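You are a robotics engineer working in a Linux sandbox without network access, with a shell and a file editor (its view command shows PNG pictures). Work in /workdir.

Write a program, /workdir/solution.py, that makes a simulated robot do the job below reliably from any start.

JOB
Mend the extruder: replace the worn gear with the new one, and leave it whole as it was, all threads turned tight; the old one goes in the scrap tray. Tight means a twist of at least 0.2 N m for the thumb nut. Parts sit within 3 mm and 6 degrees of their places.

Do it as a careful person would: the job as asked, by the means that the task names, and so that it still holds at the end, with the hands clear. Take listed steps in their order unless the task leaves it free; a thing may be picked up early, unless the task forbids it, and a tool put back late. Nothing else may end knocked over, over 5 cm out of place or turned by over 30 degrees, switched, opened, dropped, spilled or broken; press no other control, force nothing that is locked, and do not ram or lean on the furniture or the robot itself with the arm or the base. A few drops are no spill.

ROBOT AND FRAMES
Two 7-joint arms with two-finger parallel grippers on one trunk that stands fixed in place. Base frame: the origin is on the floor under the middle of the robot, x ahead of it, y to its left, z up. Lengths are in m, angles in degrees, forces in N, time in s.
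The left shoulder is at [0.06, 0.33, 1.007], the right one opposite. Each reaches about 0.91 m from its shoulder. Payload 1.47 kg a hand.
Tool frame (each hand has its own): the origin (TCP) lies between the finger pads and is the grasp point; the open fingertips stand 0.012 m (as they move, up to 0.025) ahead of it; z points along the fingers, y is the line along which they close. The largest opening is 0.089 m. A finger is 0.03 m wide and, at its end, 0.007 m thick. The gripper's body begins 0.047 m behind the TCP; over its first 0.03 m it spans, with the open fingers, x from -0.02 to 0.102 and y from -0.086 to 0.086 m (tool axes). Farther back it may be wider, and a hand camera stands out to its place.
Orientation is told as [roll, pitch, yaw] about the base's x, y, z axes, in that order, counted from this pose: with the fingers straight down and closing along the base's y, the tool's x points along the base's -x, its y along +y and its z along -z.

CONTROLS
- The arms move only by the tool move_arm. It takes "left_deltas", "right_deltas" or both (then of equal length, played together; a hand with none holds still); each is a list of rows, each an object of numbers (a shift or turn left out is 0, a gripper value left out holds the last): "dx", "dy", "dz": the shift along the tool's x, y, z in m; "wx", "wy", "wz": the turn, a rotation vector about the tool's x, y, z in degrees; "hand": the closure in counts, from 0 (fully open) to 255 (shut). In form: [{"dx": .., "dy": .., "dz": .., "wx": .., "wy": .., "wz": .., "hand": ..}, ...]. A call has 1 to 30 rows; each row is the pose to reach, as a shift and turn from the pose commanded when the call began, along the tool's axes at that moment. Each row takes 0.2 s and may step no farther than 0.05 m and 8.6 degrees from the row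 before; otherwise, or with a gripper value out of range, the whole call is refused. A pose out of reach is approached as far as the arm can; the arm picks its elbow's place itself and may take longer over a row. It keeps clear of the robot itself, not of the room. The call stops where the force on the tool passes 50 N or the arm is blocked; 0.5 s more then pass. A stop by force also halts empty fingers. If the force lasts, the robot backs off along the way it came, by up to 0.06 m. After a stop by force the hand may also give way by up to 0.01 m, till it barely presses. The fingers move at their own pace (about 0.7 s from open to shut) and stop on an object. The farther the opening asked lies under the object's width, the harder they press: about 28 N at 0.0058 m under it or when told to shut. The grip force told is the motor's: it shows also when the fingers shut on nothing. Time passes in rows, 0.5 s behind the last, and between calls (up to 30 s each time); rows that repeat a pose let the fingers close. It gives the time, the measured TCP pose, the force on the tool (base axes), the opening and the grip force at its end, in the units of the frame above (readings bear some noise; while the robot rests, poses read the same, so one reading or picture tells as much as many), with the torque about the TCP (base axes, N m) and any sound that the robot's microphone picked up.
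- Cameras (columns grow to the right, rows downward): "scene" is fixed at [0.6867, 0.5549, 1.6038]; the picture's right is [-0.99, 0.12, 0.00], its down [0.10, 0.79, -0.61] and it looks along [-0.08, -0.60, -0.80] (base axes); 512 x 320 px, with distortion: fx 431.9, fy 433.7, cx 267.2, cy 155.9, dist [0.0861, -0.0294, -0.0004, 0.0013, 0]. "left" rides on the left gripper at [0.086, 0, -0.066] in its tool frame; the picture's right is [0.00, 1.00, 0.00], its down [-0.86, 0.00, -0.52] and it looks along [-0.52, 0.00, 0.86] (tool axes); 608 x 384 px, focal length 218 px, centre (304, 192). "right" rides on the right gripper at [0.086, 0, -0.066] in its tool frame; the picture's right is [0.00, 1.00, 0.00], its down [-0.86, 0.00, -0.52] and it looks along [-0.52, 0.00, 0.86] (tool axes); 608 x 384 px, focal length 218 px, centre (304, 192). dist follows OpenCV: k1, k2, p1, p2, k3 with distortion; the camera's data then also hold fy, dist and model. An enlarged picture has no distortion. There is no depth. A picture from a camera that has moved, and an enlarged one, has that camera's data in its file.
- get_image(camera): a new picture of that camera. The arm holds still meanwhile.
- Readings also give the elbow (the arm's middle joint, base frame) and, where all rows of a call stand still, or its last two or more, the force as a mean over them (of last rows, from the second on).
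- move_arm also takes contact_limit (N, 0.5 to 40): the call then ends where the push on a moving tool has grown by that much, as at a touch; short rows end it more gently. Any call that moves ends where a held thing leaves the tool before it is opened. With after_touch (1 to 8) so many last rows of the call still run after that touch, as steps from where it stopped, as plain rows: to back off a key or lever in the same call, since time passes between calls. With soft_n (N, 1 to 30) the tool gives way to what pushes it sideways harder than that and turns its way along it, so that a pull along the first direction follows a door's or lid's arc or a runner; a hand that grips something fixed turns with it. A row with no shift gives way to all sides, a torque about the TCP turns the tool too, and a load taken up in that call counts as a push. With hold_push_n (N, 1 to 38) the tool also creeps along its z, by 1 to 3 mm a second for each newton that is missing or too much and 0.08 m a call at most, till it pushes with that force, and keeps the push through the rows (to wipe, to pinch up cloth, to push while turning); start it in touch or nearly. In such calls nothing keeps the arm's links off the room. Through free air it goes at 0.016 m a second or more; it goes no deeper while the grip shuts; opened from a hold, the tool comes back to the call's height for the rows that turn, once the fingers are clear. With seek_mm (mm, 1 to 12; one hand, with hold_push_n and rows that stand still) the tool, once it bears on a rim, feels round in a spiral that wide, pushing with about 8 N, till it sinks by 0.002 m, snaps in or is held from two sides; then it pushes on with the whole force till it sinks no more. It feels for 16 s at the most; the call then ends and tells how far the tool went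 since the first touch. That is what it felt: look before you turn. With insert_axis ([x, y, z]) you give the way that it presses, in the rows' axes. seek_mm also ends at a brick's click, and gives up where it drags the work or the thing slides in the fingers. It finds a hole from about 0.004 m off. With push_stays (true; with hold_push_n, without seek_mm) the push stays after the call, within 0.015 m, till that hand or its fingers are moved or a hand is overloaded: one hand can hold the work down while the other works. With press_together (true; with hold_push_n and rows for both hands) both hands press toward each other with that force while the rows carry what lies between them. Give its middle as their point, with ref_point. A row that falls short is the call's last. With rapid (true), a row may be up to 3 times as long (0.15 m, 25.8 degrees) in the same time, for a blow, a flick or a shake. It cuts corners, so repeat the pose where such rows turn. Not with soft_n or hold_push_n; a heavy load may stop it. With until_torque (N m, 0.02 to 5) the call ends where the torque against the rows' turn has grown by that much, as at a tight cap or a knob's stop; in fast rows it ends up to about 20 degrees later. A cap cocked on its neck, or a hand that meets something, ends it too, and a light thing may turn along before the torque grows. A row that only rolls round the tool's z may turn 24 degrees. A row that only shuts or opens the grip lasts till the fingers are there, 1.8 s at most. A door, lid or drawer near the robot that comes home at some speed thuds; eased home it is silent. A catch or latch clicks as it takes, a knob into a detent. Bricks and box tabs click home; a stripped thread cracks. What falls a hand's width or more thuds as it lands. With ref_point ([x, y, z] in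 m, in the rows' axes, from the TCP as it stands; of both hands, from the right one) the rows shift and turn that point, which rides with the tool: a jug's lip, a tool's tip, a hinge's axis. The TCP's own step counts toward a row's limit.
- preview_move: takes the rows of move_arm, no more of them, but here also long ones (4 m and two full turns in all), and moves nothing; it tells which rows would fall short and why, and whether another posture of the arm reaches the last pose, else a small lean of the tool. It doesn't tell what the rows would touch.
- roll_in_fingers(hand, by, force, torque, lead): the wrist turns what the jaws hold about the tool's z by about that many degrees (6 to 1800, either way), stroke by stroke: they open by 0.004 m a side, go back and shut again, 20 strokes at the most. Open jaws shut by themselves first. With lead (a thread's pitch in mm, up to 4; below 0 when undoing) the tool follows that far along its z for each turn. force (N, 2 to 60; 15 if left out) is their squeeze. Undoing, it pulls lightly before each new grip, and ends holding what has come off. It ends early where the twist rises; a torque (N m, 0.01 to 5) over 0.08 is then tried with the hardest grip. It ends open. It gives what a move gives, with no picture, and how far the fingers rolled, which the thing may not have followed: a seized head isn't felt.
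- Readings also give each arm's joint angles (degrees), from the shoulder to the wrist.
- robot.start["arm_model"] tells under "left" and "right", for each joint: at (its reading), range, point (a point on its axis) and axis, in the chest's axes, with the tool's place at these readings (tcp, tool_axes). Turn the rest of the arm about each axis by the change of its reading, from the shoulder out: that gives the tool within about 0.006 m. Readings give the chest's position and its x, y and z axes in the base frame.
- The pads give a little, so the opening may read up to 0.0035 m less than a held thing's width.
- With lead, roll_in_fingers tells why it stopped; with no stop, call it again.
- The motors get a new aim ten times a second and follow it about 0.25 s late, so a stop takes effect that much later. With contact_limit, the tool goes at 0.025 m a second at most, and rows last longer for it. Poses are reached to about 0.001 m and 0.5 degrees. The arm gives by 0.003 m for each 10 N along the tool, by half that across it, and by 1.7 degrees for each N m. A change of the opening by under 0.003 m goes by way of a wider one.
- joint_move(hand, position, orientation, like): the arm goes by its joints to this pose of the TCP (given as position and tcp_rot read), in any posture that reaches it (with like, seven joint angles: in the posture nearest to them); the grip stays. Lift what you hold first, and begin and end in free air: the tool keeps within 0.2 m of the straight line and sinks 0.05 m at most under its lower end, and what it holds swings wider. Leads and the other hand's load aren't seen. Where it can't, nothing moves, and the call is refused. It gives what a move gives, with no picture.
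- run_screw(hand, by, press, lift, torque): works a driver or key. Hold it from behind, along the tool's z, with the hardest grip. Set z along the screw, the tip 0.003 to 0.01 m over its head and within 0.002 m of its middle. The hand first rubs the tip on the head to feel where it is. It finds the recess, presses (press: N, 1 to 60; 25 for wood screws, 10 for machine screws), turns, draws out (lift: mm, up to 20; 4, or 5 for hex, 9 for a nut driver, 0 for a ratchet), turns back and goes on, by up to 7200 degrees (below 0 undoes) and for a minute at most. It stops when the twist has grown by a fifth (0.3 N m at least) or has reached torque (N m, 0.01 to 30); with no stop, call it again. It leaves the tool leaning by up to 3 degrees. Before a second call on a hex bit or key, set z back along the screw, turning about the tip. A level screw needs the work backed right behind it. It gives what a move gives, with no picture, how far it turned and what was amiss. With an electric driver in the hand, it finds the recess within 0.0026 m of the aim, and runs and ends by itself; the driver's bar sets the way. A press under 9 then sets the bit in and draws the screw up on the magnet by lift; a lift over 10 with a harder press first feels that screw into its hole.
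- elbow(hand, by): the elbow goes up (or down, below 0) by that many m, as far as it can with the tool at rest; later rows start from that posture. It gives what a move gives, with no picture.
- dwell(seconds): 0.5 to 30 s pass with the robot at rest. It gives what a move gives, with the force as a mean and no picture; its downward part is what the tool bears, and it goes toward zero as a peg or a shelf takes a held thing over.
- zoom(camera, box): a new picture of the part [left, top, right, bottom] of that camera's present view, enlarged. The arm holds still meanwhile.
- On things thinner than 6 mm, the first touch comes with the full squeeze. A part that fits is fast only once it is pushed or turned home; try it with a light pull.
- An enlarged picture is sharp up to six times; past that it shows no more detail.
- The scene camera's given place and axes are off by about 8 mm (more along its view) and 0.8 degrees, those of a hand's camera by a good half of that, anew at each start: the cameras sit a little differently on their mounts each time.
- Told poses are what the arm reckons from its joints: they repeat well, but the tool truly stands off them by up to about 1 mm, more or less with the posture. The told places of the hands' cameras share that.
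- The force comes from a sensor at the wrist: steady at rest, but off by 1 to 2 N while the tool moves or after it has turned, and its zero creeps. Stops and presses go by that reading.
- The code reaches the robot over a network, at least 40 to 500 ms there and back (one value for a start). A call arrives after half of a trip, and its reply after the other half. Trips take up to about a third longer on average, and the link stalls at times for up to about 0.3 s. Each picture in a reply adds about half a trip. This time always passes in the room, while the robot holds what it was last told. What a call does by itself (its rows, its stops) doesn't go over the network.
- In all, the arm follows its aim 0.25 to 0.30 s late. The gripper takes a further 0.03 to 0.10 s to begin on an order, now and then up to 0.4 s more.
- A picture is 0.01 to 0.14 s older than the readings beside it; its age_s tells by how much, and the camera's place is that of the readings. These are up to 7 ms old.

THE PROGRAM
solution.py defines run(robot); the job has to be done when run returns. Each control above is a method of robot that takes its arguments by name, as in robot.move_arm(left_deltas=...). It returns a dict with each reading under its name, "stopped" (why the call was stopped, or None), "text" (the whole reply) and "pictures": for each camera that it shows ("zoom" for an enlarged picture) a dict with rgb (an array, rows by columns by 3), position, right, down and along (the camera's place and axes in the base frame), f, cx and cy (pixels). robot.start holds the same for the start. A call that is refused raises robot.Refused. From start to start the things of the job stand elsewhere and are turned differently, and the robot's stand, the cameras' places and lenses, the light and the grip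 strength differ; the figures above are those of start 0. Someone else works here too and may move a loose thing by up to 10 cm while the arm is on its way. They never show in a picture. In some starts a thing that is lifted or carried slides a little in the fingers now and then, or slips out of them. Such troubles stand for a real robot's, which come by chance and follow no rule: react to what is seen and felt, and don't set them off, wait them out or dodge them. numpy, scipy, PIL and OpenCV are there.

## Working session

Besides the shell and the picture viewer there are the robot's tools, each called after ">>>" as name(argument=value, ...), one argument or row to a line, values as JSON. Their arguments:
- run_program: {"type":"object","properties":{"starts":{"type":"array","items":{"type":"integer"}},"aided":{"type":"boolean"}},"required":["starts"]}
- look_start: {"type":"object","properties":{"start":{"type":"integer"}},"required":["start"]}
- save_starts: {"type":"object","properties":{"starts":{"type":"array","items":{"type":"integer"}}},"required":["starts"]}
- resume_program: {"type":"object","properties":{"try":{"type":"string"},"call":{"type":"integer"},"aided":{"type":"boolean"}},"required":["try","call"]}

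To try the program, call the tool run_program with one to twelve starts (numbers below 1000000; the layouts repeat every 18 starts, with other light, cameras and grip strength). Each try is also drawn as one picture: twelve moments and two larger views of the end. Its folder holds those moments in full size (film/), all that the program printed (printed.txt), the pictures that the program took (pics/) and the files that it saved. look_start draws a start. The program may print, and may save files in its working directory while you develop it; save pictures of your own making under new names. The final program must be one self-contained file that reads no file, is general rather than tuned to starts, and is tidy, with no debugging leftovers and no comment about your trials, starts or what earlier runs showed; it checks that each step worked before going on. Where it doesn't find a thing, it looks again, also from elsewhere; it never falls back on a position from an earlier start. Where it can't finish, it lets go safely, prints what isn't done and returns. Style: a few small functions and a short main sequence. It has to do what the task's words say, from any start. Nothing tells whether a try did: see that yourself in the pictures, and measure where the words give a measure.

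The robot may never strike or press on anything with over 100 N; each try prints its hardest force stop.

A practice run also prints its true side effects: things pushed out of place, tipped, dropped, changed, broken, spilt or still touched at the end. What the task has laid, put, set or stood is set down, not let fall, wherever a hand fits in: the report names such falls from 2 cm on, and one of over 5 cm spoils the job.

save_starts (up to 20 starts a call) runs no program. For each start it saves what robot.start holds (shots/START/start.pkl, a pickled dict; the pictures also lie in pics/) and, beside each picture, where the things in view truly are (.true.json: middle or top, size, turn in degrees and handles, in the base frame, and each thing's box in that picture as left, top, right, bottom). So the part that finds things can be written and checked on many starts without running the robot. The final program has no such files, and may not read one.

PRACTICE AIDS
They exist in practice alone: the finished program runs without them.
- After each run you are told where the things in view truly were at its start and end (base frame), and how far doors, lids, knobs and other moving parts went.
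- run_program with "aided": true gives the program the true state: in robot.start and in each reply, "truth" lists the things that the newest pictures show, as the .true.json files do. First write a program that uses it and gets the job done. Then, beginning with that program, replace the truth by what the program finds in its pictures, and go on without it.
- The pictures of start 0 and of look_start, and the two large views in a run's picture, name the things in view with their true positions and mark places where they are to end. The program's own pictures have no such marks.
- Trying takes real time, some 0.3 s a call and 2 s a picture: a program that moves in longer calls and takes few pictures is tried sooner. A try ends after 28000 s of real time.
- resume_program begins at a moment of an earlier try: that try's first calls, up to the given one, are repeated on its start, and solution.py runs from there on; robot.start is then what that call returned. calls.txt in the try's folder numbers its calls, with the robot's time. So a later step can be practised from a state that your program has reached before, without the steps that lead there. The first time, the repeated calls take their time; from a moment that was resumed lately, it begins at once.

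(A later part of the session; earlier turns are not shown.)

```bash
cd /workdir; ls; ls dev runs; cd dev; cat build.sh; wc -l *.py; cat head.py geo.py
```

```text
base.py
dev
kin.py
m.py
pics
runs
s1.png
s2.png
sheet.py
shots
solution.py
start0
dev:
C1.npy
build.sh
dbg.py
geo.py
hand.py
head.py
job.py
seeing.py
t1.py
t2.py
t3.py
t4.py
t5.py
t6.py
t7.py
t8.py
util.py
x1.py

runs:
002_start0
003_start1
004_start1
005_start1
006_start0
006_start5
#!/bin/bash
cd /workdir/dev; cat head.py geo.py seeing.py hand.py job.py "$@" > ../solution.py; python3 -c "import ast;ast.parse(open('/workdir/solution.py').read())" && wc -l ../solution.py
   72 dbg.py
  239 geo.py
  175 hand.py
    5 head.py
  480 job.py
   72 seeing.py
   15 t1.py
   25 t2.py
   17 t3.py
   27 t4.py
   28 t5.py
   17 t6.py
   20 t7.py
   13 t8.py
   52 util.py
   11 x1.py
 1268 total
"""Mends the extruder: nut off, cover off, worn gear to the scrap tray, new gear on, cover on, nut tight.

One arm does the work. Things are spotted by colour and then measured by laying their edges on
enlarged pictures of the hand's camera, anew before every grasp and every fitting.
"""
import cv2
import numpy as np
from scipy import ndimage
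from scipy.spatial.transform import Rotation

MM = 0.001
UP = np.array([0.0, 0.0, 1.0])


# ---------------------------------------------------------------- poses (4 x 4 matrices)

def pose(position=(0, 0, 0), turn=(0, 0, 0)):
    """A pose from a position and a rotation vector in degrees."""
    T = np.eye(4)
    T[:3, :3] = Rotation.from_rotvec(turn, degrees=True).as_matrix()
    T[:3, 3] = position
    return T


def shifted(T, by):
    return pose(by) @ T


def spin(degrees):
    return pose(turn=(0, 0, degrees))


def turn_of(T):
    return Rotation.from_matrix(T[:3, :3]).as_rotvec(degrees=True)


def yaw_of(T):
    return np.degrees(np.arctan2(T[1, 0], T[0, 0]))


def wrap(angle, period=360):
    return (angle + period / 2) % period - period / 2


def carry(T, points):
    return np.asarray(points, float) @ T[:3, :3].T + T[:3, 3]


inv = np.linalg.inv
FINGERS_DOWN = pose(turn=(0, 180, 0))


def tool_pose(position, yaw):
    return pose(position, (0, 0, yaw)) @ FINGERS_DOWN


# ---------------------------------------------------------------- shapes, given in mm

class Prism:
    """A convex outline drawn out along z. A clear one hides nothing, a blank one shows no edges."""

    def __init__(self, outline, z0, z1, clear=False, blank=False):
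        outline, n = np.array(outline, float) * MM, len(outline)
        low, high = (np.c_[outline, np.full(n, z * MM)] for z in (z0, z1))
        side = np.roll(low, -1, 0) - low
        outward = np.cross(side, UP) / np.linalg.norm(side, axis=1, keepdims=True)
        self.normals = np.r_[outward, [-UP, UP]]
        self.offsets = np.r_[(outward * low).sum(1), -z0 * MM, z1 * MM]
        k = np.arange(n)
        self.starts = np.r_[low, high, low]
        self.spans = np.r_[side, side, high - low]
        self.faces = np.c_[np.r_[k, k, k], np.r_[[n] * n, [n + 1] * n, (k - 1) % n]]
        self.smooth = np.r_[[clear] * 2 * n, [clear or n > 8] * n]
        self.clear, self.blank = clear, blank

    def edges(self, eye, spacing):
        """Points on the edges that face the eye, and their directions."""
        facing = (self.normals @ eye > self.offsets)[self.faces].sum(1)
        shown = (facing == 1) | ((facing == 2) & ~self.smooth)
        starts, spans = self.starts[shown], self.spans[shown]
        lengths = np.linalg.norm(spans, axis=1)
        ends = np.cumsum(lengths)
        along = np.arange(spacing / 2, ends[-1], spacing)
        k = np.searchsorted(ends, along)
        part = 1 - (ends[k] - along) / lengths[k]
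        return starts[k] + spans[k] * part[:, None], spans[k] / lengths[k, None]

    def distance(self, points):
        return (points @ self.normals.T - self.offsets).max(-1)

    def hides(self, eye, points):
        rate = (points - eye) @ self.normals.T + 1e-12
        t = (self.offsets - 0.05 * MM - self.normals @ eye) / rate
        return np.where(rate < 0, t, 0).max(1) < np.where(rate > 0, t, 1).min(1)


def disc(radius, z0, z1, at=(0, 0), sides=32, **kind):
    a = np.arange(sides) * 2 * np.pi / sides
    return Prism(np.c_[np.cos(a), np.sin(a)] * radius + at, z0, z1, **kind)


def block(length, width, z0, z1, at=(0, 0), rounded=0, **kind):
    a = np.radians([90 * k + step for k in range(4) for step in ((0, 30, 60, 90) if rounded else (45,))])
    corners = np.repeat([(1, 1), (-1, 1), (-1, -1), (1, -1)], len(a) // 4, 0)
    outline = corners * (length / 2 - rounded, width / 2 - rounded) + np.c_[np.cos(a), np.sin(a)] * rounded
    return Prism(outline + at, z0, z1, **kind)


# ---------------------------------------------------------------- pictures

class View:
    """A picture with its camera's pose, and what is known to stand in the way in it."""

    def __init__(self, picture, correction=np.eye(4)):
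        self.rgb, self.f = picture["rgb"], picture["f"]
        self.centre = np.array([picture["cx"], picture["cy"]]) - 0.5
        told = pose(picture["position"])
        axes = np.c_[picture["right"], picture["down"], picture["along"]]
        told[:3, :3] = Rotation.from_matrix(axes).as_matrix()
        self.camera = told @ correction
        self.eye = self.camera[:3, 3]
        self.in_the_way, self.slopes = [], {}
        self.shade = np.log(self.rgb.astype(np.float32) + 25)

    def pixels(self, points):
        p = (np.asarray(points) - self.eye) @ self.camera[:3, :3]
        return self.f * p[..., :2] / np.maximum(p[..., 2:], 1e-3) + self.centre

    def on_level(self, pixels, height):
        """Where the rays through these pixels meet the level plane of that height."""
        flat = (np.asarray(pixels, float) - self.centre) / self.f
        rays = np.concatenate([flat, np.ones_like(flat[..., :1])], -1) @ self.camera[:3, :3].T
        return self.eye + rays * (height - self.eye[2]) / rays[..., 2:]

    def pixel_size(self, point):
        return (point - self.eye) @ self.camera[:3, 2] / self.f

    def edges(self, shape, T, spacing=4):
        """The shape's visible edge points and directions, in its own frame."""
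        eye = carry(inv(T), self.eye)
        spacing *= self.pixel_size(T[:3, 3])
        points, along = map(np.concatenate, zip(*(p.edges(eye, spacing) for p in shape if not p.blank)))
        uv = self.pixels(carry(T, points))
        seen = ((uv > 3) & (uv < np.array(self.rgb.shape[1::-1]) - 4)).all(1)
        for other, place in [(shape, T)] + self.in_the_way:
            for prism in other:
                if not prism.clear:
                    seen &= ~prism.hides(carry(inv(place), self.eye), carry(inv(place) @ T, points))
        return points[seen], along[seen]

    def normals(self, points, along):
        t = self.pixels(points + 1e-4 * along) - self.pixels(points)
        return t[..., ::-1] * (1, -1) / (np.linalg.norm(t, axis=-1, keepdims=True) + 1e-9)

    def gradients(self, blur):
        if blur not in self.slopes:
            soft = cv2.GaussianBlur(self.shade, (0, 0), blur)
            self.slopes[blur] = [np.gradient(soft, axis=k) * 2.5 * blur for k in (1, 0)]
        return self.slopes[blur]

    def hidden(self):
        """The pixels that the known things cover."""
        mask = np.zeros(self.rgb.shape[:2], np.uint8)
        for shape, T in self.in_the_way:
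            for prism in shape:
                corners = np.clip(self.pixels(carry(T, prism.starts)), -5000, 5000)
                cv2.fillConvexPoly(mask, cv2.convexHull(corners.round().astype(np.int32)), 1)
        return ndimage.binary_dilation(mask, iterations=2)


def sample(image, uv):
    uv = uv.astype(np.float32)
    return cv2.remap(image, uv[..., 0], uv[..., 1], cv2.INTER_LINEAR)


def sharpness(gradients, uv, normals):
    """How clearly an edge runs across these normals at these pixels, from 0 to 1."""
    gx, gy = (sample(g, uv) for g in gradients)
    nx, ny = normals[..., :1].astype(np.float32), normals[..., 1:].astype(np.float32)
    across = np.linalg.norm(gx * nx + gy * ny, axis=-1)
    along = np.linalg.norm(gx * ny - gy * nx, axis=-1)
    step = np.maximum(across - along, 0)
    return step / (step + 0.15)


def search(view, shape, T, shifts, blur):
    """The shift of T that lays the shape's edges best on the picture's: its score and the pose."""
    points, along = view.edges(shape, T, spacing=8)
    if len(points) < 10:
        return 0.0, T
    points, along = carry(T, points), along @ T[:3, :3].T
    uv = view.pixels(points + shifts[:, None])
    score = sharpness(view.gradients(blur), uv, view.normals(points, along)).mean(1)
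    return score.max(), shifted(T, shifts[score.argmax()])


def refine(view, shape, T, freedom):
    """Draws a shape's edges onto the picture's. freedom: the likely error of T along (mm) and about
    (degrees) its own axes. Gives the pose and the share of the edges that were found."""
    start, gradients = T, view.gradients(1.0)
    scale = np.r_[[MM] * 3, [1] * 3] * freedom
    change, steps = np.zeros(6), np.arange(-12, 12.1, 0.5)
    moved = lambda c: start @ pose((c * scale)[:3], (c * scale)[3:])
    for width in (5, 4, 3, 2, 1.5, 1, 1, 0.8):
        points, along = view.edges(shape, T)
        if len(points) < 10:
            return start, 0.0
        uv = view.pixels(carry(T, points))
        normals = view.normals(carry(T, points), along @ T[:3, :3].T)
        edge = sharpness(gradients, uv[:, None] + steps[:, None] * normals[:, None], normals[:, None])
        peak = (edge == ndimage.maximum_filter1d(edge, 5, axis=1)) * edge ** 2
        slope = np.stack([((view.pixels(carry(moved(change + 0.01 * e), points)) - uv) * normals).sum(1) * 100
                          for e in np.eye(6)], 1)
        step = np.zeros(6)
        for _ in range(4):
            pull = peak * np.exp(-0.5 * ((steps - (slope @ step)[:, None]) / width) ** 2)
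            pull /= pull.sum(1, keepdims=True) + 0.04
            stiffness = slope.T * pull.sum(1) @ slope
            prior = 4 * width ** 2
            step = np.linalg.solve(stiffness + prior * np.eye(6), slope.T @ (pull @ steps) - prior * change)
        change = change + step
        T = moved(change)
    return T, (peak[:, np.abs(steps) <= 1.5].max(1) > 0.08).mean()


def locate(view, shape, T, reach, depth, freedom, turns=(np.eye(4),)):
    """Searches round T, by reach on the level and by depth along the line of sight, in each of the turns."""
    ray = T[:3, 3] - view.eye
    distance, pixel = np.linalg.norm(ray), view.pixel_size(T[:3, 3])
    radius = max(np.linalg.norm(prism.starts[:, :2], axis=1).max() for prism in shape)
    starts = [T @ turn for turn in turns]
    while True:
        blur = max(2.0, reach / pixel / 10)
        step = 1.5 * blur * pixel
        stride = step * distance / radius
        level = np.linspace(-reach, reach, 2 * int(np.ceil(reach / step)) + 1)
        deep = np.linspace(-depth, depth, 2 * int(np.ceil(depth / stride)) + 1)
        x, y, d = np.array(np.meshgrid(level, level, deep)).reshape(3, -1)
        shifts = np.c_[x, y, 0 * x] + d[:, None] * ray / distance
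        starts = [best for _, best in sorted((search(view, shape, start, shifts, blur) for start in starts),
                                             key=lambda found: -found[0])[:3]]
        if blur == 2.0:
            return max((refine(view, shape, start, freedom) for start in starts), key=lambda found: found[1])
        reach, depth = 1.5 * step, min(depth, stride)
```

```bash
cd /workdir/dev; cat seeing.py hand.py
```

```text
# ---------------------------------------------------------------- the bench as a map

def colours(rgb):
    """Masks of what the pixels show, with the light evened out on the green bench."""
    soft = cv2.GaussianBlur(rgb.astype(np.float32) + 1, (0, 0), 0.8)
    r, g, b = soft.transpose(2, 0, 1)
    greenish = (g > r) & (g > 1.08 * b) & (g > 0.57 * (r + b)) & (g < 0.8 * (r + b)) & (g > 50)
    if greenish.any():
        soft *= (115, 145, 110) / np.median(soft[greenish], 0)
    r, g, b = soft.transpose(2, 0, 1)
    masks = {"bench": (g > 1.12 * r) & (g > 1.12 * b) & (g < 1.6 * r) & (g < 1.7 * b) & (g > 50),
             "red": (r > 1.7 * g) & (r > 1.9 * b) & (r > 55),
             "blue": (b > 1.5 * r) & (b > 1.1 * g),
             "brass": (g > 1.9 * b) & (r > 0.95 * g) & (r < 1.7 * g) & (r > 45)}
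    masks["dark"] = (soft.max(2) < 75) & ~np.any(list(masks.values()), 0)
    around = ndimage.grey_closing(g, 60)
    masks["tinted"] = ndimage.binary_opening((masks["bench"] | masks["blue"]) & (g < 0.88 * around), iterations=5)
    return masks


def blobs(view, mask, height, smallest, largest):
    """The middles of the mask's patches whose area on that level lies within the bounds, largest first."""
    contours, _ = cv2.findContours(mask.astype(np.uint8), cv2.RETR_LIST, cv2.CHAIN_APPROX_SIMPLE)
    found = []
    for contour in contours:
        outline = view.on_level(contour[:, 0], height)[:, :2].astype(np.float32)
        area = cv2.contourArea(cv2.convexHull(outline))
        if smallest < area < largest and cv2.contourArea(contour, oriented=True) < 0:
            found.append((area, np.r_[cv2.minAreaRect(outline)[0], height]))
    return [middle for _, middle in sorted(found, key=lambda blob: -blob[0])]


class Bench:
    """What lies where on the bench, seen from above."""
    CELL, CORNER, SIZE = 0.004, np.array([0.1, -0.6]), (250, 300)
    UNKNOWN, FREE, BLUE, RED = range(4)

    def __init__(self, height):
        self.height = height
        self.cells = self.CORNER + self.CELL * np.indices(self.SIZE).transpose(1, 2, 0)
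        self.kind = np.zeros(self.SIZE, int)

    def update(self, view, within):
        masks = colours(view.rgb)
        kind = np.select([view.hidden(), masks["bench"], masks["blue"], masks["red"]],
                         [-1, self.FREE, self.BLUE, self.RED], self.UNKNOWN)
        points = np.dstack([self.cells, np.full(self.SIZE, self.height)])
        u, v = view.pixels(points).transpose(2, 0, 1)
        seen = ndimage.map_coordinates(kind, (v, u), order=0, cval=-1)
        near = np.linalg.norm(points - view.eye, axis=2) < within
        self.kind = np.where((seen >= 0) & near, seen, self.kind)

    def relief(self, extruder):
        """How high things may stand. Whatever is wide and no tray rises like the leaning leaflet."""
        grown = lambda mask, by: ndimage.distance_transform_edt(~mask) * self.CELL <= by
        wide = lambda mask, half: grown(~grown(~mask, half), half)
        blue = self.kind == self.BLUE
        strange = (self.kind == self.UNKNOWN) & (np.linalg.norm(self.cells - extruder, axis=2) > 0.08)
        strange = wide(strange, 0.025) | wide(blue | strange, 0.06)
        slope = np.where(strange, 0.02 + 1.4 * self.CELL * ndimage.distance_transform_edt(strange), 0)
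        heights = np.max([np.minimum(slope, 0.28), 0.010 * blue, 0.018 * (self.kind == self.RED)], 0)
        return ndimage.grey_dilation(heights, 3)

    def read(self, layer, points):
        index = np.rint((np.asarray(points)[..., :2] - self.CORNER) / self.CELL).astype(int)
        return layer[tuple(np.moveaxis(np.clip(index, 0, np.array(self.SIZE) - 1), -1, 0))]

    def room(self):
        """For each cell, how far the bare bench goes round it."""
        return ndimage.distance_transform_edt(self.kind == self.FREE) * self.CELL


# ---------------------------------------------------------------- a hand

class Trouble(Exception):
    """A step did not go as it should."""


FULL_GAP = 0.0888
MOUNT = pose((0.086, 0, -0.066)) @ pose(turn=(0, -31.15, 0)) @ spin(90)
ACROSS = pose(turn=(90, 0, 0))


def fingertip(gap):
    """How far ahead of the TCP the fingertips stand; they swing on an arc."""
    return np.sqrt(0.055 ** 2 - (gap / 2 - 0.009) ** 2) - 0.0298


def fingers(gap):
    """The fingers and their links, in the tool's frame turned by ACROSS."""
    half, tip = gap / 2 / MM, fingertip(gap) / MM
    shape = [block(76, 40, -50, 50, at=(0, -62), blank=True)]
    for side in (-1, 1):
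        layer = lambda a, b: sorted((side * (half + a), side * (half + b)))
        shape += [block(29.5, 38, *layer(0.05, 2.4), at=(0, tip - 19.95), rounded=3.6),
                  block(28.85, 38, *layer(2.4, 7.6), at=(0, tip - 17.9), rounded=2.7),
                  block(28, 55, *layer(7.7, 16), at=(0, tip - 42), blank=True),
                  block(30, 45, *layer(1, 42), at=(0, tip - 60), blank=True)]
    return shape


def hand_outline(gap):
    """Points on the outside of the hand and on its camera's line of sight, in the tool's frame."""
    half, tip = gap / 2, fingertip(gap)
    points = [(x, side * (half + out), tip - back) for side in (-1, 1) for x in np.linspace(-0.015, 0.015, 5)
              for out, back in ((0, 0), (0.008, 0), (0, 0.012), (0.016, 0.014), (0.025, 0.03), (0.05, 0.055))]
    points += [(x, y, z) for y in (-0.035, 0, 0.035)
               for x, z in ((-0.045, -0.04), (-0.08, -0.09), (0.05, -0.035), (0.085, -0.035), (0.115, -0.035))]
    return np.array(points + [(0.086 * k, 0, 0.015 - 0.081 * k) for k in (0.3, 0.45, 0.6, 0.8)])


class Hand:
    """One arm, moved by poses in the base frame."""

    def __init__(self, robot, side):
        self.robot, self.side = robot, side
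        self.mirror = 1 if side == "left" else -1
        self.shoulder = np.add(robot.start["chest position"], robot.start["arm_model"][side]["point"][0])
        self.correction = np.eye(4)
        self.read(robot.start)
        self.aim = self.at

    def read(self, reply):
        value = lambda name: np.array(reply[f"{self.side}_{name}"])
        turn = Rotation.from_euler("xyz", value("tcp_rot"), degrees=True).as_rotvec(degrees=True)
        self.at = pose(value("position"), turn) @ FINGERS_DOWN
        self.gap, self.force, self.moment = value("finger_gap"), value("contact_force"), value("moment")

    def bearing(self, position):
        return np.degrees(np.arctan2(*(position - self.shoulder)[1::-1]))

    def heading(self, T):
        """The tool's yaw, counted from the arm's line. The wrist has its stop at 0 and 360."""
        return (yaw_of(T @ FINGERS_DOWN) - self.bearing(T[:3, 3])) % 360

    def headed(self, position, heading):
        return tool_pose(position, self.bearing(np.array(position)) + heading)

    def overreach(self, T):
        """By how much the arm would have to be longer for this pose."""
        wrist = carry(T, (0, 0, -0.247)) - self.shoulder
        along = wrist @ T[:3, 2]
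        return max(0.0, np.hypot(np.sqrt(wrist @ wrist - along ** 2) - 0.076, along) - 0.642)

    def drawn_in(self, T):
        inward = (self.shoulder - T[:3, 3]) * (1, 1, 0)
        while self.overreach(T) > 0:
            T = shifted(T, 0.002 * inward / np.linalg.norm(inward))
        return T

    def unfold(self, position, heading):
        """Goes there by the joints, into the posture with the elbow up."""
        bearing = self.bearing(np.array(position))
        like = [-self.mirror * bearing, 0, 0, 110, 0, 70, self.mirror * (heading - 180)]
        self.read(self.robot.joint_move(hand=self.side, position=[float(v) for v in position],
                                        orientation=[0, 0, float(wrap(bearing + heading))],
                                        like=[float(v) for v in like]))
        self.aim = self.at

    def play(self, steps, gap=None, **options):
        """Plays rows of (shift, turn) from the present aim. Gives why they were cut short, if they were."""
        rows = [dict(zip(("dx", "dy", "dz", "wx", "wy", "wz"), map(float, np.r_[step]))) for step in steps]
        if gap is not None:
            rows[0]["hand"] = int(np.clip(round(255 * (1 - gap / FULL_GAP)), 0, 255))
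        reply = self.robot.move_arm(**{f"{self.side}_deltas": rows}, **options)
        self.read(reply)
        cut_short = reply["stopped"] or ("out of reach" if "out of reach" in reply["text"] else None)
        self.aim = self.at if cut_short else self.aim @ pose(*steps[-1])
        return cut_short

    def path(self, start, goal, step):
        swing = self.heading(goal) - self.heading(start) + wrap(self.bearing(goal[:3, 3]) - self.bearing(start[:3, 3]))
        lean, shift = turn_of(inv(start) @ spin(-swing) @ goal), goal[:3, 3] - start[:3, 3]
        n = int(max(np.linalg.norm(shift) / step, (abs(swing) + np.linalg.norm(lean)) / 8)) + 1
        return [pose(start[:3, 3] + t * shift, (0, 0, t * swing)) @ pose(turn=turn_of(start)) @ pose(turn=t * lean)
                for t in np.arange(1, n + 1) / n]

    def follow(self, goals, step=0.04, gap=None, **options):
        poses = [T for a, b in zip([self.aim] + goals, goals) for T in self.path(a, b, step)]
        for k in range(0, len(poses), 20):
            relative = [inv(self.aim) @ T for T in poses[k:k + 20]]
            cut_short = self.play([(T[:3, 3], turn_of(T)) for T in relative], gap, **options)
            if cut_short:
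                return cut_short
        return None

    def move(self, *goals, **options):
        """A move through free air."""
        cut_short = self.follow(list(goals), **options)
        if cut_short:
            raise Trouble(f"a move was cut short ({cut_short})")

    def rise(self, by, **options):
        self.move(shifted(self.aim, by * UP), **options)

    def settle(self, goal):
        """Goes to a pose nearby and takes out what the arm misses it by."""
        self.move(goal, step=0.01)
        for _ in range(3):
            miss = inv(self.at) @ goal
            if np.linalg.norm(miss[:3, 3]) < 0.4 * MM and np.linalg.norm(turn_of(miss)) < 0.5:
                break
            self.move(self.aim @ miss)
        self.aim = goal

    def lower(self, by, force):
        """Feels its way down. Gives whether it touched something."""
        return bool(self.follow([shifted(self.aim, -by * UP)], step=0.002, contact_limit=force))

    def grip(self, gap):
        self.play([((0, 0, 0), (0, 0, 0))], gap)

    def roll(self, degrees, advance=0.0, pace=20, **options):
        """Rolls about the tool's z, clockwise seen from behind, and advances along it."""
        n = min(30, int(np.ceil(abs(degrees) / pace)))
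        steps = [((0, 0, advance * k / n), (0, 0, degrees * k / n)) for k in range(1, n + 1)]
        return self.play(steps, **options)

    def view(self, picture):
        view = View(picture, self.correction)
        view.tool = view.camera @ inv(MOUNT @ self.correction)
        view.in_the_way = [(fingers(self.gap), view.tool @ ACROSS)]
        return view

    def look(self):
        return self.view(self.robot.get_image(camera=self.side)["pictures"][self.side])

    def look_at(self, point, radius):
        """An enlarged picture of a ball round that point."""
        lens = self.robot.start["pictures"][self.side]
        size = np.array(lens["rgb"].shape[1::-1])
        x, y, depth = carry(inv(self.at @ MOUNT @ self.correction), point)
        box = size * np.clip(2 * lens["f"] * radius / max(depth, MM) / size[1], 1 / 6, 1)
        corner = np.clip(lens["f"] * np.array([x, y]) / max(depth, MM) + size / 2 - box / 2, 0, size - box)
        reply = self.robot.zoom(camera=self.side, box=[int(v) for v in np.r_[corner, corner + box]])
        return self.view(reply["pictures"]["zoom"])

    def calibrate(self):
        """Finds how the camera sits on its mount from where it sees the fingers."""
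        self.correction = np.eye(4)
        view = self.look_at(carry(self.at, (0, 0, 0.008)), 0.04)
        shape, told = view.in_the_way.pop()
        seen, share = locate(view, shape, told, 0.014, 0.014, (4, 4, 4, 0.3, 0.3, 0.3))
        self.correction = inv(view.camera) @ told @ inv(seen) @ view.camera
        return share > 0.6
```

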